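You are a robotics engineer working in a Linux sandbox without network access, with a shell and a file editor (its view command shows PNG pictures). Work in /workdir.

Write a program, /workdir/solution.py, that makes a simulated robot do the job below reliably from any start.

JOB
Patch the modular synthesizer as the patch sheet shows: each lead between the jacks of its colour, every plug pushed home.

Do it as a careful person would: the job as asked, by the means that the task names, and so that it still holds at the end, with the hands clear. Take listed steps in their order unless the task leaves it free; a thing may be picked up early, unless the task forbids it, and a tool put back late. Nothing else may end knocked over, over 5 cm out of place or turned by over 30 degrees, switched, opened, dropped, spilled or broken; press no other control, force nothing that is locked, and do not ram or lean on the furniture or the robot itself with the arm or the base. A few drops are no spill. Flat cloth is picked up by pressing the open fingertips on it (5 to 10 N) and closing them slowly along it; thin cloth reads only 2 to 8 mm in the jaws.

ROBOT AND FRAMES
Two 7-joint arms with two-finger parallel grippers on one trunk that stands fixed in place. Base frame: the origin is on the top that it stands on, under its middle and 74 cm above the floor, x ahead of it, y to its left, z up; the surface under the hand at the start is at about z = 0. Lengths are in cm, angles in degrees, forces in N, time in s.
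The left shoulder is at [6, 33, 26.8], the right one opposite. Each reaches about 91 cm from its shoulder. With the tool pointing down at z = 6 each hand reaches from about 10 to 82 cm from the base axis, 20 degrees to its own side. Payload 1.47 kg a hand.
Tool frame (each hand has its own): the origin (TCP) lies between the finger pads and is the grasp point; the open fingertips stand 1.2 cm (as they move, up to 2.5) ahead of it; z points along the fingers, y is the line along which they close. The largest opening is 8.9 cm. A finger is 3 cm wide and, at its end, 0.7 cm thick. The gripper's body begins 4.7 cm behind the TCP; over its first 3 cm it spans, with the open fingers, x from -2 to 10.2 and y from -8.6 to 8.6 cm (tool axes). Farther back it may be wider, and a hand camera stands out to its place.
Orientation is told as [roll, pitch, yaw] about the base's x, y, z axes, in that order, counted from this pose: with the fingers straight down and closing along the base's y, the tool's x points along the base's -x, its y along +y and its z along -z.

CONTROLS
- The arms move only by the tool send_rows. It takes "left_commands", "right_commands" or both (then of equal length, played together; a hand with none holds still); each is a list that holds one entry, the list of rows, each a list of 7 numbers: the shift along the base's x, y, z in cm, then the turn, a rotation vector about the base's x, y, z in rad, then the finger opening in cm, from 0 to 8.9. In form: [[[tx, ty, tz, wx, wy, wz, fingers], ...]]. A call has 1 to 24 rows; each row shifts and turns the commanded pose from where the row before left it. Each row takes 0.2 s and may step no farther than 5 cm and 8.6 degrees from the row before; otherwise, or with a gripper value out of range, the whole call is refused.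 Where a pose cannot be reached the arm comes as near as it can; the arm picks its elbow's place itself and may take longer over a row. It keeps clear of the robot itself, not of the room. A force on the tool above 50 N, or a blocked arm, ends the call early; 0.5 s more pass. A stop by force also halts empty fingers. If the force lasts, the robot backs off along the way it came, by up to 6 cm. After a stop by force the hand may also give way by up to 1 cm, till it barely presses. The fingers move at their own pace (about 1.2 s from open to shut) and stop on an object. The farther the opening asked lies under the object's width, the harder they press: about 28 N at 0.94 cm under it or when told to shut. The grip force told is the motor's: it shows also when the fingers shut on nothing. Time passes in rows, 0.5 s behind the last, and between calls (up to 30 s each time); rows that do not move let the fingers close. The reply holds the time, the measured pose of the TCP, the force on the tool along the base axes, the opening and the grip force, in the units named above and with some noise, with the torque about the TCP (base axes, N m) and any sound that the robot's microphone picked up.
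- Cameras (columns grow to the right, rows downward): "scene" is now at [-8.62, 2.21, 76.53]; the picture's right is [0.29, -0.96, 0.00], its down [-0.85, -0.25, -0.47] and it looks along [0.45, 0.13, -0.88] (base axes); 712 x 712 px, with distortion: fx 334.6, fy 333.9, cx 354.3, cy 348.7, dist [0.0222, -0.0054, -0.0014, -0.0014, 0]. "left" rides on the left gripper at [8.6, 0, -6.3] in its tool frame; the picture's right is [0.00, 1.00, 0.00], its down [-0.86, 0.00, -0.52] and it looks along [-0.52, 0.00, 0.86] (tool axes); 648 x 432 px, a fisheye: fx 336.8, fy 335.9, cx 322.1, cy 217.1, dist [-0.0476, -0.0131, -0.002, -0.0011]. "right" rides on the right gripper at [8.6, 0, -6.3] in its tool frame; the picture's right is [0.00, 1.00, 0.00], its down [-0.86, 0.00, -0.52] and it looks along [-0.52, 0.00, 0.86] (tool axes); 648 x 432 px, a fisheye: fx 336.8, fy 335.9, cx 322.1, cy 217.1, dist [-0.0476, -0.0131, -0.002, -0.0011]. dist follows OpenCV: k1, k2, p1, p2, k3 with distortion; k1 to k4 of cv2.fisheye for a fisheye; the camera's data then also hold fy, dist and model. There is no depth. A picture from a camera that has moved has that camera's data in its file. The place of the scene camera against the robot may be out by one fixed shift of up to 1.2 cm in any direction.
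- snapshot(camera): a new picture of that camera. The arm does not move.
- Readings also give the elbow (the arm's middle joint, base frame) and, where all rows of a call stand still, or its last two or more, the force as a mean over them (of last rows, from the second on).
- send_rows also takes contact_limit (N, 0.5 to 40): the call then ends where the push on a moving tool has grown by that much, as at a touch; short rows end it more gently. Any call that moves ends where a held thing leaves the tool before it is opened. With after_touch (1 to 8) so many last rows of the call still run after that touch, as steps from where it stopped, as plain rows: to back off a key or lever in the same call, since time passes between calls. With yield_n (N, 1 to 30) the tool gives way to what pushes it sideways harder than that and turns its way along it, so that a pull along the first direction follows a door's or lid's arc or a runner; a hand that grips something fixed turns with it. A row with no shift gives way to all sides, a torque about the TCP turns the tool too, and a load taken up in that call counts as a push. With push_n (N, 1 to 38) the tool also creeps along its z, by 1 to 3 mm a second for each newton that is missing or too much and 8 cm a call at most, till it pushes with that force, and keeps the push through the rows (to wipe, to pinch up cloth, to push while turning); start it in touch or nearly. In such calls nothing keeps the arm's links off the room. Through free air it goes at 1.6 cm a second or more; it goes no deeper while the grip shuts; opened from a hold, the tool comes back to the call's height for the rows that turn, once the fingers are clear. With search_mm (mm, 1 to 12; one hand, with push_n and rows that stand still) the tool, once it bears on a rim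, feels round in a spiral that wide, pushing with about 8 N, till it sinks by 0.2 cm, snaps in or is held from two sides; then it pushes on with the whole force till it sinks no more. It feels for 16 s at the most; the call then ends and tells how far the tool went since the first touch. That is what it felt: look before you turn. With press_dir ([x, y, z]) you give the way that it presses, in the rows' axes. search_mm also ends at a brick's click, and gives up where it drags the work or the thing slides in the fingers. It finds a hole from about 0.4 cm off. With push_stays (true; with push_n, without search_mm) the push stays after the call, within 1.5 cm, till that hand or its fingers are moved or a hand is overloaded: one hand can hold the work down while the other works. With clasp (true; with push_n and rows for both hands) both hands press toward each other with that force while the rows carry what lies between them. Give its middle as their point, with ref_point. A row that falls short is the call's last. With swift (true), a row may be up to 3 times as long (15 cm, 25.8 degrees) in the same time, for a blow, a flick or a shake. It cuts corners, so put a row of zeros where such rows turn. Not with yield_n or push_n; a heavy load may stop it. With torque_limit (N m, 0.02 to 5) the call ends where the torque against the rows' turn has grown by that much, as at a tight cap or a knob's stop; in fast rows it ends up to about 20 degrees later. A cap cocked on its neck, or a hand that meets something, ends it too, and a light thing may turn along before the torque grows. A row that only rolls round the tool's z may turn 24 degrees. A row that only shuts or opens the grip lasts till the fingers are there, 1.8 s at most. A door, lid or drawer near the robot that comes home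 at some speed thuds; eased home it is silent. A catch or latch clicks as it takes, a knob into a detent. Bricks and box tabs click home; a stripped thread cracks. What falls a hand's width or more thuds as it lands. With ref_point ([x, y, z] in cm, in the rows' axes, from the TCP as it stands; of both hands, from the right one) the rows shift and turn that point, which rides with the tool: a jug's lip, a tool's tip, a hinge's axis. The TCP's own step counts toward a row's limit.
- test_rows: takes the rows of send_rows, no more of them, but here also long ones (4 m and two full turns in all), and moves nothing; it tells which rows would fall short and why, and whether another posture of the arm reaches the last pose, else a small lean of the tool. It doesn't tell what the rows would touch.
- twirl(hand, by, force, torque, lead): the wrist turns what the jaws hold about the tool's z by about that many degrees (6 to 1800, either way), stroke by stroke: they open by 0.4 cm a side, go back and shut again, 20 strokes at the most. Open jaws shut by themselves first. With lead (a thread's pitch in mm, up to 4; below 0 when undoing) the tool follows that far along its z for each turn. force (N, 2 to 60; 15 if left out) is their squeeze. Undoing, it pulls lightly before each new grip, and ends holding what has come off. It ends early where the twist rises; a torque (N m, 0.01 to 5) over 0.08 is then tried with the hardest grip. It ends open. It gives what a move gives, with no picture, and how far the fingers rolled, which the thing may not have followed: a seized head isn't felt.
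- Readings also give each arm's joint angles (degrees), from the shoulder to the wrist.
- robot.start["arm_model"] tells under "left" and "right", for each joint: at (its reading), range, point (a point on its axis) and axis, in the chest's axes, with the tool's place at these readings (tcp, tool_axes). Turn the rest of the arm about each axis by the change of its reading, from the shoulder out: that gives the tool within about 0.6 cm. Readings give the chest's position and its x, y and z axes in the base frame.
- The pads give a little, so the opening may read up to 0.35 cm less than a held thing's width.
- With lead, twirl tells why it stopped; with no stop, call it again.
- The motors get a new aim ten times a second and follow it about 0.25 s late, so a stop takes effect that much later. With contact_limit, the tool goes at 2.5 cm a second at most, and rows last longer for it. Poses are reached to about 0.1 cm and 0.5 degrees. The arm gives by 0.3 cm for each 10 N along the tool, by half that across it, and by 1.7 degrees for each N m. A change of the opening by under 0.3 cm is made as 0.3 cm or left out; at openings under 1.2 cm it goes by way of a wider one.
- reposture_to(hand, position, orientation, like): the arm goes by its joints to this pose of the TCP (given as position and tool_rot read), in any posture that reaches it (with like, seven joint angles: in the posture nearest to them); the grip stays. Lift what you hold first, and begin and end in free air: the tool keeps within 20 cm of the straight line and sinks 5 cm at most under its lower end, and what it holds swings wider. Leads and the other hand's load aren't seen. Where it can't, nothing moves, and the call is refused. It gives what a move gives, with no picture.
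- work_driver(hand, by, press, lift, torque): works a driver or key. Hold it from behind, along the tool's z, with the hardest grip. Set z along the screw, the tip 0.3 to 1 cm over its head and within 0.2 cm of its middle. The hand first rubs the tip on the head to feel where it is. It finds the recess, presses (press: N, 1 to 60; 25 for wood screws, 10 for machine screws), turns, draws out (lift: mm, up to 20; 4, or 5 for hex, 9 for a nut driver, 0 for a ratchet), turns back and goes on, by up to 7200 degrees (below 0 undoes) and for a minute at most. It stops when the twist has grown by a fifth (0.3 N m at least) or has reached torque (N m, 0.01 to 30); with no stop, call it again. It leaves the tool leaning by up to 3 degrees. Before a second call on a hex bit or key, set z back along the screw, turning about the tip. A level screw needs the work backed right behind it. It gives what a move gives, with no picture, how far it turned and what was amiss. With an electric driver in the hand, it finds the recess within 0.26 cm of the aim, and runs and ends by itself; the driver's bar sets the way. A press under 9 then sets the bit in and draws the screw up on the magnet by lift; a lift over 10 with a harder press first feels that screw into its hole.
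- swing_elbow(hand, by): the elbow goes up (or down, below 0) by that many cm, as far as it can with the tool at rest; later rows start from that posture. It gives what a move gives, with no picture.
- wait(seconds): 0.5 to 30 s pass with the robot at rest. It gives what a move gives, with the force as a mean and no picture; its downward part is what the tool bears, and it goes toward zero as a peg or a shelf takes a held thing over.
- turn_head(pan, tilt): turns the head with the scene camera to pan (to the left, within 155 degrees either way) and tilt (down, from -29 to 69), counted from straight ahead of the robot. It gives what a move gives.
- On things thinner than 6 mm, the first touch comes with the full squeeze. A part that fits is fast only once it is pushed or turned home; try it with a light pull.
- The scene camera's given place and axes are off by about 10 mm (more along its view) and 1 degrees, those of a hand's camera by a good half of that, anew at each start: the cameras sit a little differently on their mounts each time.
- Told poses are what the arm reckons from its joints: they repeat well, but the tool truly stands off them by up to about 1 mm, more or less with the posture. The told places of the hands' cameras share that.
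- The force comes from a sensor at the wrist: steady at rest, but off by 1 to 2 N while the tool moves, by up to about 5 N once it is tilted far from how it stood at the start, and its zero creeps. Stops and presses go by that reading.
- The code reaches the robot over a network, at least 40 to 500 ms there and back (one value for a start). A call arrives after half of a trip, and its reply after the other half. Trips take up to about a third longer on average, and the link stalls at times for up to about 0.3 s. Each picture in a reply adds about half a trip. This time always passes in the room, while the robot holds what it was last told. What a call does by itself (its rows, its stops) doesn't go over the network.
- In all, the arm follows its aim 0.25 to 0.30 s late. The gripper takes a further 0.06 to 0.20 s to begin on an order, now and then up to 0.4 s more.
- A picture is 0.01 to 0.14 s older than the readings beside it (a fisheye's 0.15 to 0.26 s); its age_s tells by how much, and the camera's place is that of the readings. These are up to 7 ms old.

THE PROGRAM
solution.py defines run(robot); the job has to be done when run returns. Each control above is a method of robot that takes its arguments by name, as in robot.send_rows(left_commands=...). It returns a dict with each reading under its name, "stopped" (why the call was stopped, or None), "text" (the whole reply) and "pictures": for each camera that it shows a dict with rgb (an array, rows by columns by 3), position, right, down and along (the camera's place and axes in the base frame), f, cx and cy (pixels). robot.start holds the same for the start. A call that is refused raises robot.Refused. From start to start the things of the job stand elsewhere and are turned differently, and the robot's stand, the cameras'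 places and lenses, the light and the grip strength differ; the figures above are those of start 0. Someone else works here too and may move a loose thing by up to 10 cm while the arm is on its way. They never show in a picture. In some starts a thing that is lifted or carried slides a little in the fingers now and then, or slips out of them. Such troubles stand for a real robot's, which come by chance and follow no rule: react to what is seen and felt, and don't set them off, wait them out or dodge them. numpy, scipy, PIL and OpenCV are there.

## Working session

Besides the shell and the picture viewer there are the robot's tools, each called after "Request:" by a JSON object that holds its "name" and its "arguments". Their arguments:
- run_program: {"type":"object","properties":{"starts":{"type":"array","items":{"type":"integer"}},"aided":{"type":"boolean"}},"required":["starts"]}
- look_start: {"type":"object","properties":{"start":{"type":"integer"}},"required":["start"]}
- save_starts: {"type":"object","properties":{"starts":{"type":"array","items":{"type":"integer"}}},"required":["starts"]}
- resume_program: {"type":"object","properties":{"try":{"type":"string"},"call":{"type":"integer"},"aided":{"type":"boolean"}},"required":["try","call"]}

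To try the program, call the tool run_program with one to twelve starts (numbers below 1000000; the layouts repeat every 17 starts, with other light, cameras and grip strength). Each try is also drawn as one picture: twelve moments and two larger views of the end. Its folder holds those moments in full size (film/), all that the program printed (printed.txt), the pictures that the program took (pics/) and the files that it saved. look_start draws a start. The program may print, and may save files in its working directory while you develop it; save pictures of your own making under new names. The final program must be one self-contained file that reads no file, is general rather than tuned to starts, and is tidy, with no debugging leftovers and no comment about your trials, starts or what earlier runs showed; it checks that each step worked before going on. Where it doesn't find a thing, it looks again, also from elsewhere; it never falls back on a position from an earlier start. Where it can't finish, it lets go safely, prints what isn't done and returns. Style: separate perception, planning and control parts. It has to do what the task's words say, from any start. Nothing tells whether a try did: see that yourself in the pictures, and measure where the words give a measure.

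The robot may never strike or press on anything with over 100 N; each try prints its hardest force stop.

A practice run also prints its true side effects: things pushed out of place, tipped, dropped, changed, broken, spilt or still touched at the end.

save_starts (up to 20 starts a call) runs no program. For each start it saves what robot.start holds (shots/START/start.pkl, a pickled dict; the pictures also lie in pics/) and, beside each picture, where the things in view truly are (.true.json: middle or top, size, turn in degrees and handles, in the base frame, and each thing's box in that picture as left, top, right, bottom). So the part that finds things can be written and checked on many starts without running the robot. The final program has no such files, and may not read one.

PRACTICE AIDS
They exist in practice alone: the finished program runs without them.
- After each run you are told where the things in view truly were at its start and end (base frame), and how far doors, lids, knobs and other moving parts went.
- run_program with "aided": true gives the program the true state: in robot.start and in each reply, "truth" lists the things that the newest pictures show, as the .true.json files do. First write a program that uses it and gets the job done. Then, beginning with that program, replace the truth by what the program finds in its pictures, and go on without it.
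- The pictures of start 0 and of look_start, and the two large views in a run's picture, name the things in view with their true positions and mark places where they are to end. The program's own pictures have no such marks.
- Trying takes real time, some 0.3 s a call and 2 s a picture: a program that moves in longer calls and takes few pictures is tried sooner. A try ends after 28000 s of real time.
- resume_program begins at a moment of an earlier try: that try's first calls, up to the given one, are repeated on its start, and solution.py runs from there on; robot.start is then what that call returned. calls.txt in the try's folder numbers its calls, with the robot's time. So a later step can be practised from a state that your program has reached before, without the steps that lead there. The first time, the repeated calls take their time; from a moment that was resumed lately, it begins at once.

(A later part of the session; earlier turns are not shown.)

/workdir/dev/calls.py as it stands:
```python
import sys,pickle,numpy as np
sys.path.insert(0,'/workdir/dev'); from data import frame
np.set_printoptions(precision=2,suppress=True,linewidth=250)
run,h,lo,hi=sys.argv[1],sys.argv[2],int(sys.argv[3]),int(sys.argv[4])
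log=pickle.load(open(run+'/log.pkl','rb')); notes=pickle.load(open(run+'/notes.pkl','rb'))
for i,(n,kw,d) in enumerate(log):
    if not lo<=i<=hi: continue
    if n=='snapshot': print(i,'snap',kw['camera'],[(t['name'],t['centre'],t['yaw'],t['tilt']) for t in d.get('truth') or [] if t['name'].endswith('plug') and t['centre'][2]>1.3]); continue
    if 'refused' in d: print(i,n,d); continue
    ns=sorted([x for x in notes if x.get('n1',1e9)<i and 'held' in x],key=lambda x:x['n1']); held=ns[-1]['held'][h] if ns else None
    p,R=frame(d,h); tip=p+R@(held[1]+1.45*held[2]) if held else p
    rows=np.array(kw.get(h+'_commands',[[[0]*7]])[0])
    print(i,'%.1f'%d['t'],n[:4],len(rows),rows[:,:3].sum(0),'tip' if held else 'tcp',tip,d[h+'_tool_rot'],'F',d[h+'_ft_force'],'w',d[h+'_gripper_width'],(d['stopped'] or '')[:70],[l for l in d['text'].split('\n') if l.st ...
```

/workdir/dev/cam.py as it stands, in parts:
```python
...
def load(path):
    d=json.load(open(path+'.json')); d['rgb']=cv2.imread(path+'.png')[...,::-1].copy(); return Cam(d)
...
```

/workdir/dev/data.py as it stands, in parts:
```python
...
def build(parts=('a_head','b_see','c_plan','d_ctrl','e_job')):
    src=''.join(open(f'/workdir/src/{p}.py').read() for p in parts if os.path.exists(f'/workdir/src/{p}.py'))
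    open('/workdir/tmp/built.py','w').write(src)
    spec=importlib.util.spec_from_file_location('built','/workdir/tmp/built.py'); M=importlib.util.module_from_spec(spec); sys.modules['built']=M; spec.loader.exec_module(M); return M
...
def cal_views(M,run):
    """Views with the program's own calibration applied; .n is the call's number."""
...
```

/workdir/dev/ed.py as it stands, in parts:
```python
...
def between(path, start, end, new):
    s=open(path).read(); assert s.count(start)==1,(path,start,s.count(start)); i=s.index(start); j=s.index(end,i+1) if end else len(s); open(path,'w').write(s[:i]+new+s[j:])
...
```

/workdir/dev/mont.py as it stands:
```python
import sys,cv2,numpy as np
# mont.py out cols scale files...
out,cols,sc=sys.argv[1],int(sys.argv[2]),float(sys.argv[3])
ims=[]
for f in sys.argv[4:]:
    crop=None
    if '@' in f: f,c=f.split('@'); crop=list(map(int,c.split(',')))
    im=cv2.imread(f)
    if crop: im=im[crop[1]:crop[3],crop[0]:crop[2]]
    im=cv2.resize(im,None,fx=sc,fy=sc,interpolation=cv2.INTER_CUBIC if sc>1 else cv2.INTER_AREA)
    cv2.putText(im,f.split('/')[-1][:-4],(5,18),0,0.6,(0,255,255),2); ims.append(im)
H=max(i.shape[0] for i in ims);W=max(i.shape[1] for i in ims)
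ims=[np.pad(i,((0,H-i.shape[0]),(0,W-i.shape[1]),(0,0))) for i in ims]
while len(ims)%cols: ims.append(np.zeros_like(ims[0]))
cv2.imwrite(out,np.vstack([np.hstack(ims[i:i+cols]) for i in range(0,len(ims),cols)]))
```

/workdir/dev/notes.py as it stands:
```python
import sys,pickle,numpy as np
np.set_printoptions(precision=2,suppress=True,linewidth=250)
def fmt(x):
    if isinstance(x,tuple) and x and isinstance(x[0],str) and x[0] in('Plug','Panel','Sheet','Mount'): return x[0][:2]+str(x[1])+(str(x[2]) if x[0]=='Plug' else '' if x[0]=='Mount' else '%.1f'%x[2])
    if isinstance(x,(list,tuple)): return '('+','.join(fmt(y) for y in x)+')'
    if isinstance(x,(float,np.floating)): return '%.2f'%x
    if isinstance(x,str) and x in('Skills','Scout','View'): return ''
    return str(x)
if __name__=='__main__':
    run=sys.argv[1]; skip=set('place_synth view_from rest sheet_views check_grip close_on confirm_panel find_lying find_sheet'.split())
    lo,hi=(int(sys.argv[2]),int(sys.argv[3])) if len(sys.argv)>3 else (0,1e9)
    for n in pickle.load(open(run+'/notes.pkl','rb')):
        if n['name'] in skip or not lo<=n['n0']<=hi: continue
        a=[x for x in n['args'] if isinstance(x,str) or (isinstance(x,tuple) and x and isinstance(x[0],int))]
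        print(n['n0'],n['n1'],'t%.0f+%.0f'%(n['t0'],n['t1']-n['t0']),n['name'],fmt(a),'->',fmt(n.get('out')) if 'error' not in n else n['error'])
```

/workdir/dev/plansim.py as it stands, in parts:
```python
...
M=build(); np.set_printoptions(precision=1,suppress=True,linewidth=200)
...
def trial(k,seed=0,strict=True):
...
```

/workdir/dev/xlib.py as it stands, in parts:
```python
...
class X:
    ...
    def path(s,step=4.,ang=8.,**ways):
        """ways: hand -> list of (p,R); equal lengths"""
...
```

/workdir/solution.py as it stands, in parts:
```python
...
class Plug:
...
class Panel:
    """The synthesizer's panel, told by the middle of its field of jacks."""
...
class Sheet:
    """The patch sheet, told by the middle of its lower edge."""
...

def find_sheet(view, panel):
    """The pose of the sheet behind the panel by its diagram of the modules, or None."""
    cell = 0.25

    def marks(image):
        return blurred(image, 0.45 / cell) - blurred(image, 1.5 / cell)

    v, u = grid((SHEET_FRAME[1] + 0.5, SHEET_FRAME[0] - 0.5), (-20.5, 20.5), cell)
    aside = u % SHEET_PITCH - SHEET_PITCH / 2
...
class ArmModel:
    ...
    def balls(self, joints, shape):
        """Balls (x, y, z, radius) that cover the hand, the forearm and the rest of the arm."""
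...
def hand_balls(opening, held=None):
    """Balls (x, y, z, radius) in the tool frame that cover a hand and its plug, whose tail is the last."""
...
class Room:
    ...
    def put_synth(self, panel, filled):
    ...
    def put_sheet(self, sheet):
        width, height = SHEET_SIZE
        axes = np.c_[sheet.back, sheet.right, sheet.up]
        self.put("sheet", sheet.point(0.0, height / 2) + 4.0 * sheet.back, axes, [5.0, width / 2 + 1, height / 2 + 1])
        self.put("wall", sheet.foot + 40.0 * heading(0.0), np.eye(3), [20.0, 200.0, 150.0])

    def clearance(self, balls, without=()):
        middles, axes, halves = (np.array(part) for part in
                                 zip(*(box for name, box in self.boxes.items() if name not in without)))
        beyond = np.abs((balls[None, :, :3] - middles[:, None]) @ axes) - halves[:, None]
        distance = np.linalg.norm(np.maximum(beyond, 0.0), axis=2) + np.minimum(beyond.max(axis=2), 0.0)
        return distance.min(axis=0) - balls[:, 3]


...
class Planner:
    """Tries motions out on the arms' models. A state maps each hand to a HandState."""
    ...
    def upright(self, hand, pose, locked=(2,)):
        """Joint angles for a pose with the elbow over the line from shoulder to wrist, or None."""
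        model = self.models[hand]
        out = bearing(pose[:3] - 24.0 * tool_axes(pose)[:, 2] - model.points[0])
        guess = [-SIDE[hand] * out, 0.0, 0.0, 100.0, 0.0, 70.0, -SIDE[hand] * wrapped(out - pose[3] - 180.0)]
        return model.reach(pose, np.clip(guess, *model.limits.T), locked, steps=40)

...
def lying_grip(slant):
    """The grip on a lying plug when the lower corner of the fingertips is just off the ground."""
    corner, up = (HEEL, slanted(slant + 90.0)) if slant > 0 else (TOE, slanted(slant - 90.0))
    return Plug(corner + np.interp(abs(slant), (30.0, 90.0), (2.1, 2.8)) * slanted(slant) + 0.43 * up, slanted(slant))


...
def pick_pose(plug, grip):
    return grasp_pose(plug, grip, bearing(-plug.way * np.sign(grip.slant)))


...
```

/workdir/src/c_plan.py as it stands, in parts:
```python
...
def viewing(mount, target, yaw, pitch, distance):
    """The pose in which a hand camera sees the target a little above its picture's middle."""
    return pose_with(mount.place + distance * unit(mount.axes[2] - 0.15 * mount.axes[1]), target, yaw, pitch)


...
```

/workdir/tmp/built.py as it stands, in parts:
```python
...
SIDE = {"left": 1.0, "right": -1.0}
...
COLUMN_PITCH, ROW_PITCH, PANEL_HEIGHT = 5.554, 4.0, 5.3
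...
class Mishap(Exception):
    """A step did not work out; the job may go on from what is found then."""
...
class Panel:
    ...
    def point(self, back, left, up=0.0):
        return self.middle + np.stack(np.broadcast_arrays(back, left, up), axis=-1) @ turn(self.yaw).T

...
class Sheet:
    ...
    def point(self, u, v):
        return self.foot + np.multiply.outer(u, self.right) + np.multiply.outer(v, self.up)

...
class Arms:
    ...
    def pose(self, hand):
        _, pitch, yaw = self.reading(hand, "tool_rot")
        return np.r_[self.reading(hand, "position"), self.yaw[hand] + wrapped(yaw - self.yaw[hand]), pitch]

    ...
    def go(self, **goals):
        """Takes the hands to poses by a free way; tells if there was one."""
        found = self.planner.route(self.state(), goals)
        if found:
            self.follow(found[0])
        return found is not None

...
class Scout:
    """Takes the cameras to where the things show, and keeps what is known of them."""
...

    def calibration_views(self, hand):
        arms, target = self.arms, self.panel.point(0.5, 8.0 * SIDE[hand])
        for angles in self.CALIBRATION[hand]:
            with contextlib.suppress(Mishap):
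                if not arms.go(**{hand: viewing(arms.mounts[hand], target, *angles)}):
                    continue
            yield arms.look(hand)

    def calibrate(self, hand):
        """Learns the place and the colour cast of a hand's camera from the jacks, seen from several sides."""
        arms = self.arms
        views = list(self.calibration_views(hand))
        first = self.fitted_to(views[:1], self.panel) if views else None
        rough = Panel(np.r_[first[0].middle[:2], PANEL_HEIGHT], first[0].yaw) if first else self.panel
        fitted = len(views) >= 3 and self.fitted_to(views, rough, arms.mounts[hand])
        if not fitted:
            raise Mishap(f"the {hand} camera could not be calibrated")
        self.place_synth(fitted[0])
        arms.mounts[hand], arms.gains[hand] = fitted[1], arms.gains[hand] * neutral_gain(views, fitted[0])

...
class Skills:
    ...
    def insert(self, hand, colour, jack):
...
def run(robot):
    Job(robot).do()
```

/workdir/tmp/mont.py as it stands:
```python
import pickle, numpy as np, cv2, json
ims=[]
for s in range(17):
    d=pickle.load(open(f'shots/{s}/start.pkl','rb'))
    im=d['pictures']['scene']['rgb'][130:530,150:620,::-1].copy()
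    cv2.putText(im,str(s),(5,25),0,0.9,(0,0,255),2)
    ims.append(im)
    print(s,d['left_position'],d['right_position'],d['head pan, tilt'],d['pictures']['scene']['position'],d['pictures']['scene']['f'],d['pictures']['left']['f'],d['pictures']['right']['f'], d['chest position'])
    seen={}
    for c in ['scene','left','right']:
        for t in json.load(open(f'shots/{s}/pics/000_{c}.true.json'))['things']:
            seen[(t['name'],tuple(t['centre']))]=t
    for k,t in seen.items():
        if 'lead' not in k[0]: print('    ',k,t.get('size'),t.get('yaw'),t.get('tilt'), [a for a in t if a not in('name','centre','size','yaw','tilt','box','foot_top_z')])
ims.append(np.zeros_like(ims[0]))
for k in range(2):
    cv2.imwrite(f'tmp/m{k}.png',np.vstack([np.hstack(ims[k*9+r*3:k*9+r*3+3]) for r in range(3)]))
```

```bash
cd /workdir; python - <<'E'
import sys; sys.path.insert(0,'dev'); from ed import *
between(E_,'    def calibration_views(self, hand):','    def calibrate(self, hand):','''    def calibration_views(self, hand):
        arms, views = self.arms, []
        targets = [self.panel.point(back, aside * SIDE[hand]) for back, aside in ((0.5, 8.0), (2.0, 12.0), (4.0, 15.0))]
        for angles in self.CALIBRATION[hand]:
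            with contextlib.suppress(Mishap):
                if any(arms.go(**{hand: viewing(arms.mounts[hand], target, *angles)}) for target in targets):
                    views.append(arms.look(hand))
        return views

''')
sub(E_,"views = list(self.calibration_views(hand))","views = self.calibration_views(hand)")
sub(E_,"        if not fitted:\n            raise Mishap(f\"the {hand} camera","        if not fitted or abs(fitted[0].middle[2] - PANEL_HEIGHT) > 0.35:\n            raise Mishap(f\"the {hand} camera")
E
cat > tmp/c.py <<'E'
import sys; sys.path.insert(0,'/workdir/dev')
import plansim as P; M=P.M; import numpy as np
orig=M.Scout.calibration_views
def cv(s,h):
    look=s.arms.look; ps=[]
    s.arms.look=lambda c:(ps.append(s.arms.pose(c).round()),look(c))[1]
    v=orig(s,h); s.arms.look=look; print(h,len(v),ps)
    if h=='left': raise KeyboardInterrupt
    return v
M.Scout.calibration_views=cv
for k in (1,2,5,6,11,13): P.trial(k)
E
python tmp/c.py | sed 's/array//g'; python - <<'E'
import pickle,glob
for r in sorted(glob.glob('/workdir/runs/01[3-6]*')):
    ns=pickle.load(open(r+'/notes.pkl','rb'))
    print(r[-12:],[ (n['out'][0][1].round(2).tolist(),round(n['out'][0][2],1)) for n in ns if n['name']=='fit_panel' and n.get('out') and n['out'][1] is not None][:2])
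E
```

```text
right 4 [([26., 21., 19.,  0., 28.]), ([ 21.,  16.,  17., -90.,   5.]), ([  22.,   25.,   16., -180.,  -28.]), ([  21.,   18.,   17., -215.,    0.])]
left 4 [([ 25.,  36.,  20., -40.,  30.]), ([  20.,   44.,   18., -100.,  -15.]), ([  25.,   41.,   17., -180.,  -28.]), ([  21.,   42.,   20., -150.,   -5.])]
1 [18.4 32.8] FAILED 0 t 47 swings 0 cpu 2.1
right 4 [([25., 24., 19.,  0., 28.]), ([ 23.,  15.,  17., -90.,   5.]), ([  23.,   24.,   16., -180.,  -28.]), ([  22.,   17.,   17., -215.,    0.])]
left 4 [([ 23.,  35.,  18., -40.,  30.]), ([  18.,   42.,   17., -100.,  -15.]), ([  22.,   40.,   16., -180.,  -28.]), ([  18.,   40.,   19., -150.,   -5.])]
2 [17.5 31.6] FAILED 0 t 50 swings 0 cpu 1.9
right 4 [([28., 20., 19.,  0., 28.]), ([ 23.,  14.,  17., -90.,   5.]), ([  25.,   20.,   16., -180.,  -28.]), ([  22.,   16.,   17., -215.,    0.])]
left 4 [([ 27.,  31.,  18., -40.,  30.]), ([  21.,   38.,   17., -100.,  -15.]), ([  25.,   36.,   16., -180.,  -28.]), ([  22.,   36.,   19., -150.,   -5.])]
5 [20.5 27.6] FAILED 0 t 47 swings 0 cpu 1.3
right 4 [([27., 24., 19.,  0., 28.]), ([ 23.,  15.,  17., -90.,   5.]), ([  24.,   24.,   16., -180.,  -28.]), ([  22.,   17.,   17., -215.,    0.])]
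left 4 [([ 26.,  35.,  18., -40.,  30.]), ([  21.,   42.,   17., -100.,  -15.]), ([  24.,   40.,   16., -180.,  -28.]), ([  21.,   40.,   19., -150.,   -5.])]
6 [19.6 31.6] FAILED 0 t 48 swings 0 cpu 1.9
right 4 [([30., 24., 19.,  0., 28.]), ([ 23.,  22.,  17., -90.,   5.]), ([  27.,   24.,   16., -180.,  -28.]), ([  26.,   17.,   17., -215.,    0.])]
left 4 [([ 29.,  35.,  18., -40.,  30.]), ([  23.,   42.,   17., -100.,  -15.]), ([  27.,   40.,   16., -180.,  -28.]), ([  24.,   40.,   19., -150.,   -5.])]
11 [22.6 31.8] FAILED 0 t 48 swings 0 cpu 1.8
right 4 [([29., 20., 19.,  0., 28.]), ([ 22.,  18.,  17., -90.,   5.]), ([  26.,   20.,   16., -180.,  -28.]), ([  23.,   17.,   17., -215.,    0.])]
left 4 [([ 26.,  31.,  18., -40.,  30.]), ([  21.,   38.,   17., -100.,  -15.]), ([  25.,   36.,   16., -180.,  -28.]), ([  22.,   36.,   19., -150.,   -5.])]
13 [20.7 27.7] FAILED 0 t 42 swings 0 cpu 0.9Traceback (most recent call last):
  File "<stdin>", line 3, in <module>
FileNotFoundError: [Errno 2] No such file or directory: '/workdir/runs/013_start0/notes.pkl'
```

```bash
cd /workdir; python - <<'E'
import pickle,glob
for r in sorted(glob.glob('/workdir/runs/01[4-6]*')):
    ns=pickle.load(open(r+'/notes.pkl','rb'))
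    print(r[-12:],[ (n['out'][0][1].round(2).tolist(),round(n['out'][0][2],1)) for n in ns if n['name']=='fit_panel' and n.get('out') and n['out'][1] is not None][:2])
E
python dev/notes.py runs/016_start27 250 460 | grep -v -e has_good -e peck -e fitted_to -e fit_panel -e modules_agree| cut -c1-200
```

```text
s/014_start3 [([28.01, 27.11, 5.31], np.float64(-3.5)), ([27.85, 27.03, 5.28], np.float64(-3.7))]
s/014_start5 [([20.53, 26.75, 5.26], np.float64(2.7)), ([20.55, 26.69, 5.25], np.float64(2.9))]
s/015_start2 []
s/015_start4 [([19.65, 22.63, 5.31], np.float64(-3.9)), ([19.7, 22.65, 5.28], np.float64(-4.1))]
s/015_start7 [([22.89, 27.05, 5.23], np.float64(1.8)), ([22.82, 27.02, 5.21], np.float64(1.4))]
s/015_start9 [([29.58, 26.62, 5.25], np.float64(-6.5)), ([29.49, 26.65, 5.21], np.float64(-6.6))]
/016_start18 [([18.57, 32.52, 4.48], np.float64(0.5)), ([19.36, 32.75, 5.32], np.float64(-3.0))]
s/016_start2 [([18.3, 33.31, 5.38], np.float64(1.2)), ([18.33, 33.3, 5.18], np.float64(1.1))]
/016_start27 [([28.56, 30.58, 5.15], np.float64(1.2)), ([28.52, 30.6, 5.26], np.float64(1.4))]
/016_start30 [([19.57, 27.53, 5.19], np.float64(1.6)), ([19.51, 27.49, 5.25], np.float64(1.8))]
/016_start40 [([19.01, 30.6, 5.36], np.float64(1.7)), ([18.99, 30.59, 5.23], np.float64(1.5))]
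/016_start50 [([24.9, 27.21, 5.24], np.float64(-6.0)), ([24.88, 27.21, 5.23], np.float64(-5.7))]
255 260 t428+6 push_home (,left,red) -> None
255 260 t428+6 press (,left) -> None
260 262 t433+4 withdraw (,left,(0,0)) -> None
262 274 t437+21 pick (,green) -> None
262 266 t437+8 find_lead (,green) -> (Pl[24.39  4.38  1.05][-1.   -0.01  0.  ],Pl[24.37  8.37  1.05][-1. -0.  0.])
262 262 t437+0 search_pose () -> [51.63  3.64 20.19  0.   35.  ]
263 263 t439+0 search_pose () -> [38.68  1.32 20.19  0.   35.  ]
273 273 t456+0 barrel_ends (,green) -> (-0.06,0.36)
274 284 t458+25 take_other_end (,right,green) -> None
274 276 t458+9 hang (,right) -> None
277 282 t472+5 sight (,left,green) -> Pl[27.62 -1.42 13.76][ 0.01 -0.06 -1.  ]
278 278 t472+0 find_hanging (,green) -> Pl[26.24 -2.38 12.8 ][ 0.03 -0.03 -1.  ]
280 280 t475+0 find_hanging (,green) -> Pl[27.  -3.6 12.7][-0.02 -0.19 -0.98]
280 280 t475+0 triangulate (green) -> Pl[27.65 -1.33 13.79][ 0.02 -0.04 -1.  ]
282 282 t477+0 find_hanging (,green) -> Pl[25.3  -3.27 12.24][ 0.04 -0.04 -1.  ]
282 282 t477+0 triangulate (green) -> Pl[27.62 -1.42 13.76][ 0.01 -0.06 -1.  ]
284 288 t482+8 let_go (,right) -> None
288 296 t490+11 take_other_end (,left,green) -> Mishap('the right hand cannot get at the free green plug')
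288 290 t490+4 hang (,left) -> None
291 296 t497+4 sight (,right,green) -> Pl[29.24 -2.32 16.6 ][-0.08 -0.46 -0.89]
292 292 t497+0 find_hanging (,green) -> Pl[29.62 -3.04 17.1 ][-0.13 -0.24 -0.96]
294 294 t499+0 find_hanging (,green) -> Pl[28.81 -1.98 16.29][-0.07 -0.45 -0.89]
294 294 t499+0 triangulate (green) -> Pl[29.29 -2.36 16.62][-0.04 -0.49 -0.87]
296 296 t501+0 find_hanging (,green) -> Pl[29.57 -2.97 17.2 ][-0.2  -0.08 -0.98]
296 296 t501+0 triangulate (green) -> Pl[29.24 -2.32 16.6 ][-0.08 -0.46 -0.89]
296 304 t501+13 take_other_end (,left,green) -> Mishap('the right hand cannot get at the free green plug')
296 298 t501+7 hang (,left) -> None
299 304 t509+5 sight (,right,green) -> Pl[29.89 -4.25 16.61][ 0.32 -0.26 -0.91]
300 300 t509+0 find_hanging (,green) -> Pl[30.09 -4.86 17.02][ 0.24  0.02 -0.97]
302 302 t511+0 find_hanging (,green) -> Pl[28.93 -3.5  16.14][ 0.12 -0.1  -0.99]
302 302 t511+0 triangulate (green) -> Pl[29.86 -4.23 16.59][ 0.35 -0.28 -0.89]
304 304 t514+0 find_hanging (,green) -> Pl[29.84 -4.2  16.75][ 0.19  0.04 -0.98]
304 304 t514+0 triangulate (green) -> Pl[29.89 -4.25 16.61][ 0.32 -0.26 -0.91]
304 316 t514+22 take_other_end (,left,green) -> None
304 306 t514+8 hang (,left) -> None
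307 314 t523+8 sight (,right,green) -> Pl[30.21 -0.2  16.72][-0.32 -0.45 -0.83]
308 308 t523+0 find_hanging (,green) -> Pl[29.99  0.89 16.39][-0.38 -0.09 -0.92]
310 310 t525+0 find_hanging (,green) -> Pl[29.73  0.48 16.39][-0.42 -0.29 -0.86]
310 310 t525+0 triangulate (green) -> Pl[30.08  0.01 16.63][-0.35 -0.41 -0.84]
312 312 t528+0 find_hanging (,green) -> Pl[30.05  1.85 15.86][-0.33 -0.11 -0.94]
312 312 t528+0 triangulate (green) -> Pl[30.2  -0.17 16.69][-0.32 -0.45 -0.83]
314 314 t531+0 find_hanging (,green) -> Pl[29.92  0.23 16.54][-0.39 -0.32 -0.86]
314 314 t531+0 triangulate (green) -> Pl[30.21 -0.2  16.72][-0.32 -0.45 -0.83]
316 369 t536+76 insert (,right,green,(4,0)) -> Mishap('the green plug did not snap in')
318 318 t547+0 barrel_ends (,green) -> (-0.44,-0.64)
318 333 t547+22 enter (,right) -> None
318 321 t547+5 feel_grip (,right) -> 5.08
333 369 t570+42 push_home (,right,green) -> Mishap('the green plug did not snap in')
333 343 t570+11 press (,right) -> None
346 356 t585+11 press (,right) -> None
359 369 t600+11 press (,right) -> None
370 374 t614+9 let_go (,right) -> None
374 390 t623+25 take_other_end (,left,green) -> None
374 376 t623+4 hang (,left) -> None
377 388 t630+14 sight (,right,green) -> Pl[28.5   0.06 16.5 ][-0.32  0.36 -0.88]
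378 378 t630+0 find_hanging (,green) -> Pl[32.92 -0.75 16.13][-0.1  -0.05 -0.99]
380 380 t632+0 find_hanging (,green) -> Pl[28.07  0.28 16.78][ 0.06  0.16 -0.99]
380 380 t632+0 triangulate (green) -> None
382 382 t636+0 find_hanging (,green) -> Pl[28.81 -0.59 16.79][-0.18 -0.14 -0.97]
382 382 t636+0 triangulate (green) -> Pl[28.76 -0.19 17.01][-0.27  0.29 -0.92]
384 384 t638+0 find_hanging (,green) -> Pl[27.96  0.43 15.97][ 0.03  0.13 -0.99]
384 384 t638+0 triangulate (green) -> Pl[28.68 -0.14 16.6 ][-0.26  0.3  -0.92]
386 386 t641+0 find_hanging (,green) -> Pl[28.71 -0.5  16.71][-0.24 -0.02 -0.97]
386 386 t641+0 triangulate (green) -> Pl[28.57 -0.06 16.51][-0.29  0.31 -0.9 ]
388 388 t644+0 find_hanging (,green) -> Pl[27.79  0.6  15.97][-0.07  0.22 -0.97]
388 388 t644+0 triangulate (green) -> Pl[28.5   0.06 16.5 ][-0.32  0.36 -0.88]
390 422 t648+43 insert (,right,green,(4,0)) -> Mishap('stopped in row 2 (right hand): the force on the tool passed its limit at 50 N (the readings are from after the stop); the commanded pose is now t
392 392 t652+0 barrel_ends (,green) -> (0.42,0.32)
392 404 t652+18 enter (,right) -> None
392 395 t652+6 feel_grip (,right) -> 5.21
404 422 t670+21 push_home (,right,green) -> Mishap('stopped in row 2 (right hand): the force on the tool passed its limit at 50 N (the readings are from after the stop); the commanded pose is now the 
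404 414 t670+11 press (,right) -> None
417 422 t686+6 press (,right) -> Mishap('stopped in row 2 (right hand): the force on the tool passed its limit at 50 N (the readings are from after the stop); the commanded pose is now the measured on
423 425 t694+1 insert (,right,green,(4,0)) -> Mishap('the green plug does not sit well in the right hand')
425 425 t695+0 barrel_ends (,green) -> (0.18,0.06)
425 429 t695+9 let_go (,right) -> None
429 433 t704+10 lay_down (,left) -> None
433 437 t714+14 check_plugs () -> Mishap('the right hand did not get where it should')
```

```bash
cd /workdir; python dev/calls.py runs/016_start27 right 314 346 | cut -c1-200; python dev/calls.py runs/016_start27 right 391 424 | cut -c1-200; python dev/grips.py runs/016_start27 2>/dev/null | tail -42 | grep ' right green' | cut -c1-170; cat runs/016_start27/printed.txt | cut -c1-200
```

```text
314 snap right [('red plug', [26.5, 33.4, 6.4], -42.0, 0), ('red plug', [30.2, 44.6, 6.4], 106.0, 1), ('yellow plug', [26.2, 44.5, 6.4], 112.0, 0), ('yellow plug', [30.6, 27.9, 6.4], -97.0, 0), ('gree
315 534.0 send 9 [-5.27  3.95 -5.14] tcp [31.75 -0.56 20.08] [0.0, -33.0, 140.0] F [0.2, -0.4, 1.2] w 5.08  
316 535.9 send 1 [0. 0. 0.] tcp [31.76 -0.58 20.08] [0.0, -33.0, 140.0] F [0.2, -0.4, 1.1] w 1.15  
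317 547.3 send 16 [-0.21 21.55 -2.9 ] tip [30.74 22.35 12.18] [0.1, -35.8, 120.1] F [0.4, 0.0, 1.4] w 1.12  
318 snap right [('red plug', [26.5, 33.4, 6.4], -42.0, 0), ('red plug', [30.2, 44.6, 6.4], 106.0, 1), ('yellow plug', [26.2, 44.5, 6.4], 112.0, 0), ('yellow plug', [30.6, 27.9, 6.4], -97.0, 0), ('gree
319 549.4 send 5 [-0.71 -0.26 -5.7 ] tip [30.05 22.11  6.07] [0.1, -35.8, 120.1] F [0.3, 0.2, 1.6] w 1.12  
320 550.5 send 2 [-0.02 -0.02 -0.58] tip [30.06 22.07  5.47] [0.1, -35.8, 120.1] F [0.3, 0.1, 1.5] w 1.12  
321 552.4 send 10 [ 0.   0.  -1.5] tip [30.08 22.11  5.2 ] [0.1, -35.8, 120.1] F [0.1, -0.1, 2.5] w 1.12 stopped in row 6 (right hand): the force on the tool changed by as muc 
322 553.5 send 2 [0.  0.  0.5] tip [30.05 22.05  5.7 ] [0.1, -35.8, 120.1] F [0.3, 0.2, 1.5] w 1.12  
323 554.6 send 2 [ 0.89 -0.08 -0.05] tip [30.96 22.01  5.65] [0.1, -35.8, 120.1] F [0.2, 0.2, 1.5] w 1.12  
324 556.6 send 10 [ 0.   0.  -1.5] tip [30.98 22.03  5.21] [0.1, -35.8, 120.1] F [0.5, 0.3, 2.2] w 1.12 stopped in row 7 (right hand): the force on the tool changed by as muc 
325 557.7 send 2 [0.  0.  0.5] tip [30.64 22.46  5.56] [0.1, -35.8, 120.1] F [0.3, 0.1, 1.6] w 1.12  
326 558.8 send 2 [ 0.09 -0.2  -0.08] tip [30.72 22.31  5.46] [0.1, -35.8, 120.1] F [0.1, 0.3, 1.7] w 1.12  
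327 560.8 send 10 [ 0.   0.  -1.5] tip [30.72 22.3   5.05] [0.1, -35.8, 120.1] F [0.2, -0.1, 2.4] w 1.12 stopped in row 7 (right hand): the force on the tool changed by as muc 
328 561.9 send 2 [0.  0.  0.5] tip [30.72 22.3   5.54] [0.1, -35.8, 120.1] F [0.3, 0.1, 1.3] w 1.12  
329 563.0 send 2 [-0.19  0.31 -0.06] tip [30.49 22.53  5.54] [0.1, -35.8, 120.1] F [0.4, 0.3, 1.5] w 1.12  
330 565.0 send 10 [ 0.   0.  -1.5] tip [30.51 22.52  5.04] [0.1, -35.8, 120.1] F [0.2, -0.1, 2.0] w 1.12 stopped in row 7 (right hand): the force on the tool changed by as muc 
331 566.1 send 2 [0.  0.  0.5] tip [30.5  22.5   5.57] [0.1, -35.8, 120.1] F [0.4, 0.1, 1.5] w 1.12  
332 567.2 send 2 [ 0.33 -0.06 -0.09] tip [30.88 22.47  5.43] [0.1, -35.8, 120.1] F [0.2, 0.1, 1.5] w 1.12  
333 569.6 send 10 [ 0.   0.  -1.5] tip [30.86 22.53  4.65] [0.1, -35.8, 120.1] F [0.3, 0.4, 1.9] w 1.12 stopped in row 9 (right hand): the force on the tool changed by as muc 
334 570.7 send 2 [ 0.    0.   -0.45] tip [30.87 22.54  4.65] [0.2, -36.0, 120.2] F [-1.1, -3.0, 8.6] w 1.12  
335 571.8 send 2 [-0.03 -0.07 -0.29] tip [30.87 22.54  4.58] [-0.1, -36.2, 120.4] F [-1.4, -2.5, 11.7] w 1.12  
336 572.9 send 2 [-0.03 -0.06 -0.29] tip [30.86 22.6   4.41] [-0.2, -36.3, 120.5] F [-1.7, -1.9, 12.1] w 1.12  
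337 574.0 send 2 [-0.04 -0.05 -0.39] tip [30.87 22.62  4.4 ] [-0.5, -36.5, 120.7] F [-2.2, -3.0, 17.6] w 1.12  
338 575.1 send 2 [-0.05 -0.07 -0.25] tip [30.87 22.68  4.37] [-0.7, -36.6, 120.7] F [-1.7, -2.4, 19.7] w 1.12  
339 576.2 send 2 [-0.04 -0.06 -0.25] tip [30.85 22.73  4.31] [-1.0, -36.9, 121.0] F [-2.2, -2.2, 23.3] w 1.12  
340 577.4 send 2 [-0.05 -0.05 -0.18] tip [30.82 22.78  4.29] [-1.0, -37.0, 121.0] F [-2.3, -3.0, 25.2] w 1.12  
341 578.5 send 2 [-0.05 -0.07 -0.15] tip [30.69 22.74  4.11] [-1.1, -37.0, 121.1] F [-2.2, -1.4, 23.9] w 1.12  
342 579.5 send 2 [-0.05 -0.04 -0.2 ] tip [30.67 22.75  4.  ] [-1.1, -37.1, 121.2] F [-2.8, -0.5, 24.6] w 1.12  
343 580.6 send 2 [0.   0.   0.91] tip [30.6  22.63  3.93] [-1.0, -36.6, 120.8] F [0.5, 6.5, 9.9] w 1.12  
344 582.4 send 1 [0. 0. 0.] tip [30.59 22.63  3.92] [-1.0, -36.5, 120.8] F [0.3, 0.0, 1.6] w 2.2  
345 583.5 send 2 [-0.28  0.5  -0.4 ] tip [30.41 22.07  2.63] [1.0, -31.5, 120.1] F [0.6, 0.2, 1.5] w 2.2  
346 585.0 send 1 [0. 0. 0.] tip [30.69 22.17  2.68] [0.5, -31.4, 120.0] F [3.2, 2.7, 1.5] w 1.12  
391 652.2 send 16 [ 1.8  24.37 -1.91] tip [30.62 22.34 11.99] [0.2, -33.0, 164.6] F [0.4, -1.0, 0.6] w 1.08  
392 snap right [('red plug', [25.7, 32.6, 6.4], -45.0, 0), ('red plug', [30.0, 43.6, 6.5], 104.0, 0), ('yellow plug', [25.9, 43.7, 6.4], 109.0, 0), ('yellow plug', [29.6, 27.0, 6.4], -100.0, 0), ('gre
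393 654.5 send 6 [-1.34 -1.61 -6.3 ] tip [29.36 20.78  6.11] [0.0, -32.7, 164.8] F [0.4, -0.9, 0.4] w 1.08  
394 655.6 send 2 [-0.07 -0.05 -0.56] tip [29.23 20.7   5.58] [0.0, -32.7, 164.8] F [0.3, -0.9, 0.3] w 1.08  
395 657.7 send 10 [ 0.   0.  -1.5] tip [29.28 20.72  5.16] [0.0, -32.8, 164.8] F [0.2, -1.1, 1.3] w 1.08 stopped in row 7 (right hand): the force on the tool changed by as muc 
396 658.8 send 2 [0.  0.  0.5] tip [29.26 20.72  5.66] [0.0, -32.7, 164.8] F [0.1, -0.8, 0.4] w 1.08  
397 659.9 send 2 [ 0.21  0.69 -0.11] tip [29.5  21.38  5.54] [0.0, -32.7, 164.8] F [0.2, -0.9, 0.5] w 1.08  
398 661.7 send 10 [ 0.   0.  -1.5] tip [29.49 21.39  5.16] [0.0, -32.8, 164.8] F [0.0, -1.1, 1.2] w 1.08 stopped in row 6 (right hand): the force on the tool changed by as muc 
399 662.8 send 2 [0.  0.  0.5] tip [29.51 21.38  5.68] [0.0, -32.7, 164.8] F [0.3, -1.0, 0.4] w 1.08  
400 663.9 send 2 [ 0.15 -0.02 -0.13] tip [29.66 21.37  5.52] [0.0, -32.7, 164.8] F [0.2, -0.9, 0.5] w 1.08  
401 665.8 send 10 [ 0.   0.  -1.5] tip [29.69 21.37  5.16] [0.0, -32.8, 164.8] F [0.1, -1.2, 1.0] w 1.08 stopped in row 6 (right hand): the force on the tool changed by as muc 
402 666.9 send 2 [0.  0.  0.5] tip [29.68 21.37  5.69] [0.0, -32.7, 164.8] F [0.3, -1.0, 0.3] w 1.08  
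403 668.0 send 2 [-0.4   0.09 -0.14] tip [29.25 21.52  5.54] [0.0, -32.7, 164.8] F [0.4, -0.9, 0.4] w 1.08  
404 670.4 send 10 [ 0.   0.  -1.5] tip [29.24 21.5   4.73] [0.0, -32.8, 164.8] F [0.3, -0.6, 0.4] w 1.08 stopped in row 9 (right hand): the force on the tool changed by as muc 
405 671.5 send 2 [ 0.    0.   -0.45] tip [29.25 21.5   4.68] [0.1, -32.9, 164.9] F [-0.8, -3.9, 6.7] w 1.08  
406 672.6 send 2 [-0.02 -0.07 -0.31] tip [29.26 21.48  4.45] [-0.3, -33.0, 165.0] F [-0.2, -1.9, 7.3] w 1.08  
407 673.7 send 2 [-0.01 -0.03 -0.4 ] tip [29.26 21.48  4.45] [-0.3, -33.1, 165.1] F [-1.3, -4.2, 13.2] w 1.08  
408 674.8 send 2 [-0.03 -0.07 -0.29] tip [29.26 21.49  4.43] [-0.4, -33.1, 165.2] F [-1.2, -5.4, 17.4] w 1.08  
409 675.9 send 2 [-0.03 -0.1  -0.2 ] tip [29.29 21.5   4.37] [-0.6, -33.2, 165.4] F [-1.9, -5.2, 19.8] w 1.08  
410 677.0 send 2 [-0.04 -0.09 -0.18] tip [29.29 21.5   4.35] [-0.7, -33.2, 165.4] F [-1.3, -5.4, 21.7] w 1.08  
411 678.3 send 2 [-0.03 -0.1  -0.19] tip [29.29 21.5   4.32] [-1.0, -33.2, 165.6] F [-1.1, -4.2, 24.0] w 1.08  
412 679.4 send 2 [-0.03 -0.07 -0.14] tip [29.27 21.5   4.3 ] [-1.2, -33.3, 165.7] F [-1.4, -3.3, 25.0] w 1.08  
413 680.5 send 2 [-0.03 -0.05 -0.1 ] tip [29.26 21.5   4.29] [-1.3, -33.3, 165.7] F [-0.6, -2.9, 26.5] w 1.08  
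414 681.6 send 2 [0.   0.   1.04] tip [29.28 21.48  4.29] [-1.5, -32.9, 165.4] F [3.0, 6.6, 8.5] w 1.08  
415 683.3 send 1 [0. 0. 0.] tip [29.27 21.49  4.28] [-1.5, -33.1, 165.4] F [0.2, -1.0, 0.6] w 2.2  
416 684.4 send 2 [0.22 0.04 0.32] tip [29.36 20.81  3.84] [1.5, -31.7, 164.9] F [0.0, -0.9, 0.3] w 2.2  
417 685.9 send 1 [0. 0. 0.] tip [29.49 21.3   3.9 ] [0.2, -31.5, 165.2] F [3.6, 10.2, 0.5] w 1.15  
418 687.0 send 2 [ 0.    0.   -0.45] tip [29.45 21.33  4.21] [0.2, -31.6, 165.3] F [3.0, 6.3, 4.0] w 1.15  
419 688.1 send 2 [-0.01 -0.08 -0.42] tip [29.45 21.35  4.17] [0.1, -31.8, 165.5] F [1.6, 5.2, 9.6] w 1.12  
420 689.2 send 2 [-0.04 -0.1  -0.32] tip [29.46 21.39  4.06] [-0.2, -31.9, 165.6] F [1.5, 5.6, 13.3] w 1.12  
421 690.3 send 2 [-0.04 -0.09 -0.29] tip [29.44 21.4   4.03] [-0.5, -31.9, 165.7] F [2.0, 7.1, 15.7] w 1.12  
422 691.4 send 2 [-0.03 -0.06 -0.27] tip [29.46 21.39  3.88] [-0.5, -31.9, 165.6] F [0.1, -0.5, 0.7] w 1.12 stopped in row 2 (right hand): the force on the tool passed its limit  
423 693.7 send 8 [0. 0. 7.] tip [29.46 21.38 10.94] [-0.2, -32.0, 165.8] F [0.2, -1.0, 0.2] w 1.12  
424 694.8 send 2 [-0.03  0.04  1.18] tip [29.37 21.4  12.05] [0.2, -31.7, 165.0] F [0.3, -1.0, 0.2] w 1.12  
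273 r right green [-0.26  0.    2.68] along -0.12 toe -0.04 y 0.00 slant 60 | yaw -90.0 tilt 90 tool [0.0, 30.0, 0.0] 1.12
278 l right green [-0.24 -0.06  2.72] along -0.14 toe -0.07 y -0.06 slant 60 | yaw 70.0 tilt 60 tool [-0.2, 0.1, 159.8] 1.12
280 l right green [-0.23 -0.06  2.72] along -0.13 toe -0.07 y -0.06 slant 60 | yaw 70.0 tilt 61 tool [-0.2, 0.1, 159.8] 1.12
282 l right green [-0.24 -0.06  2.72] along -0.14 toe -0.07 y -0.06 slant 60 | yaw 70.0 tilt 61 tool [-0.2, 0.1, 159.8] 1.12
318 r right green [ 0.16  0.14  3.39] along 0.04 toe -0.25 y 0.14 slant 36 | yaw 129.0 tilt 7 tool [0.1, -35.8, 120.1] 1.12
392 r right green [-0.12 -0.07  2.39] along 0.01 toe 0.05 y -0.07 slant 33 | yaw -168.0 tilt 5 tool [0.2, -33.0, 164.6] 1.08
425 r right green [-0.38  0.    2.01] along 0.03 toe 0.02 y 0.00 slant 32 | yaw -171.0 tilt 1 tool [0.2, -31.7, 165.0] 1.12
Mishap: the right hand cannot get at the free green plug
Mishap: the right hand cannot get at the free green plug
Mishap: the green plug did not snap in
Mishap: stopped in row 2 (right hand): the force on the tool passed its limit at 50 N (the readings are from after the stop); the commanded pose is now the measured one
Mishap: the green plug does not sit well in the right hand
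Mishap: the right hand did not get where it should
Not done: the green lead is not patched.
cpu 54.1 t 730.4
```

```bash
cd /workdir; python - <<'E'
import sys; sys.path.insert(0,'dev'); from data import *
M=build(); V,notes,log=cal_views(M,'runs/016_start27')
fs=[V[n].file for n in (266,269,273,314,318,388,392,425) if n in V]; print(sorted(V)[-30:])
import subprocess; subprocess.run(['python','dev/mont.py','tmp/m.png','3','0.75']+fs)
E
```

```text
[225, 227, 229, 233, 249, 266, 268, 273, 278, 280, 282, 292, 294, 296, 300, 302, 304, 308, 310, 312, 314, 318, 378, 380, 382, 384, 386, 388, 392, 425]
```

View /workdir/tmp/m.png

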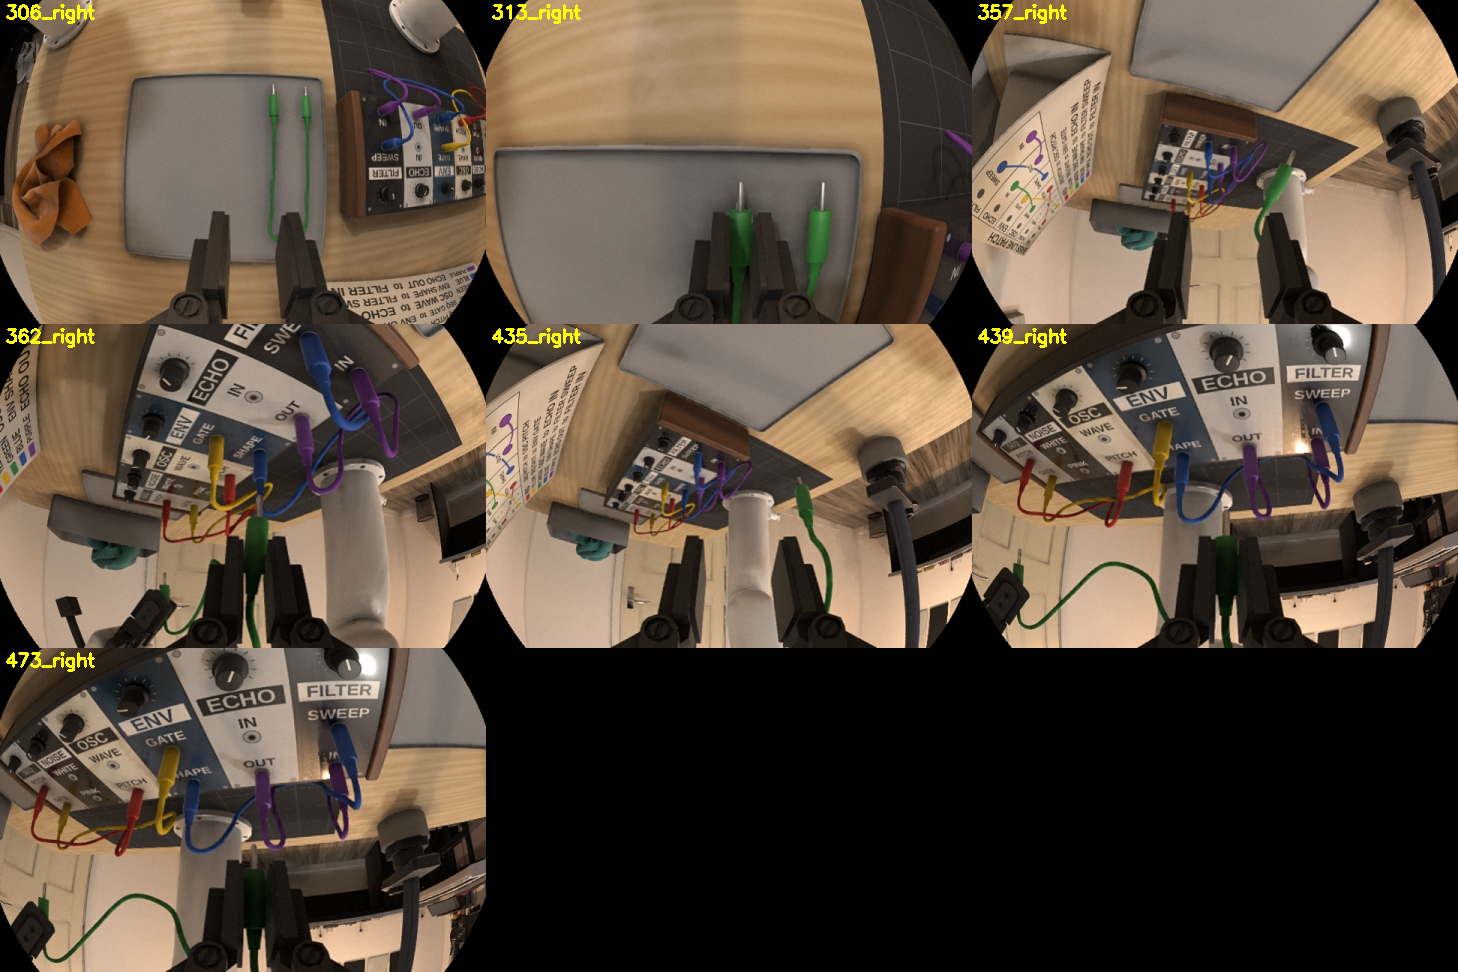

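```bash
cd /workdir; grep -l push_n dev/*.py runs/*/solution.py; python - <<'E'
import sys; sys.path.insert(0,'dev'); from data import *
np.set_printoptions(precision=2,suppress=True,linewidth=250)
M=build(); log=pickle.load(open('runs/016_start27/log.pkl','rb')); notes=pickle.load(open('runs/016_start27/notes.pkl','rb'))
print(log[422][2]['text'][:600])
sh=[n['out'] for n in notes if n['name']=='find_sheet'][-1]; print(sh)
pl=M.Planner(log[0][2]); panel=M.Panel([28.52,30.6,5.26],1.4); pl.room.put_synth(panel,[]); pl.room.put_sheet(M.Sheet(*sh[1:]))
for p in (M.Plug([24.39,4.38,1.05],[-1,-.01,0]),M.Plug([24.37,8.37,1.05],[-1,0,0])):
  for slant in (30,36,41,60):
    pose=M.pick_pose(p,M.lying_grip(slant)); q=pl.upright('right',pose,())
    if q is None: print(slant,'no ik'); continue
    B=np.vstack(pl.models['right'].balls(q,M.hand_balls(2.5))[:2]); print(slant,pose,{k:round(pl.room.clearance(B,[x for x in pl.room.boxes if x!=k]).min(),1) for k in ('sheet','case','wall','table')})
print([ (t['name'],t['centre'],t.get('size'),t['yaw']) for t in log[7][2]['truth'] if 'sheet' in t['name']])
E
```

```text
runs/009_start3/solution.py
t: 691.4
left_position: [31.87, 40.1, 19.87]
left_tool_rot: [0.4, -33.0, -150.6]
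left_ft_force: [0.2, -0.3, 0.0]
left_moment: [0.05, 0.01, -0.02]
left_gripper_width: 1.12
left_gripper_force: 28.4
left_joint angles: [-42.6, -9.8, 21.4, 131.6, 7.7, 90.4, 4.8]
left_elbow: [7.2, 31.51, 56.49]
right_position: [30.83, 21.0, 8.14]
right_tool_rot: [-0.5, -31.9, 165.6]
right_ft_force: [0.1, -0.5, 0.7]
right_moment: [0.09, -0.04, -0.13]
right_gripper_width: 1.12
right_gripper_force: 28.1
right_joint angles: [47.9, 42.1, 9.4, 84.4, 25.8, 67.4, 57.1]
right_elbow: [21.11, -15.0, 45.11]
right joints allow a
('Sheet', array([49.94, 29.22,  1.23]), np.float64(-8.875))
30 [27.84  4.41  3.13  0.57 60.  ] {'sheet': np.float64(-2.3), 'case': np.float64(1.2), 'wall': np.float64(14.3), 'table': np.float64(0.7)}
36 [27.64  4.41  3.26  0.57 54.  ] {'sheet': np.float64(-0.1), 'case': np.float64(1.3), 'wall': np.float64(16.0), 'table': np.float64(0.8)}
41 [27.46  4.41  3.34  0.57 49.  ] {'sheet': np.float64(2.1), 'case': np.float64(1.4), 'wall': np.float64(17.6), 'table': np.float64(0.8)}
60 [26.75  4.4   3.47  0.57 30.  ] {'sheet': np.float64(11.0), 'case': np.float64(1.8), 'wall': np.float64(24.9), 'table': np.float64(0.7)}
30 [27.82  8.37  3.13 -0.   60.  ] {'sheet': np.float64(-2.7), 'case': np.float64(-1.6), 'wall': np.float64(14.3), 'table': np.float64(0.7)}
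36 [27.62  8.37  3.26 -0.   54.  ] {'sheet': np.float64(-0.2), 'case': np.float64(-1.1), 'wall': np.float64(16.0), 'table': np.float64(0.8)}
41 [27.44  8.37  3.34 -0.   49.  ] {'sheet': np.float64(2.1), 'case': np.float64(-1.0), 'wall': np.float64(17.6), 'table': np.float64(0.8)}
60 [26.73  8.37  3.47 -0.   30.  ] {'sheet': np.float64(10.9), 'case': np.float64(-0.4), 'wall': np.float64(24.9), 'table': np.float64(0.7)}
[]
```

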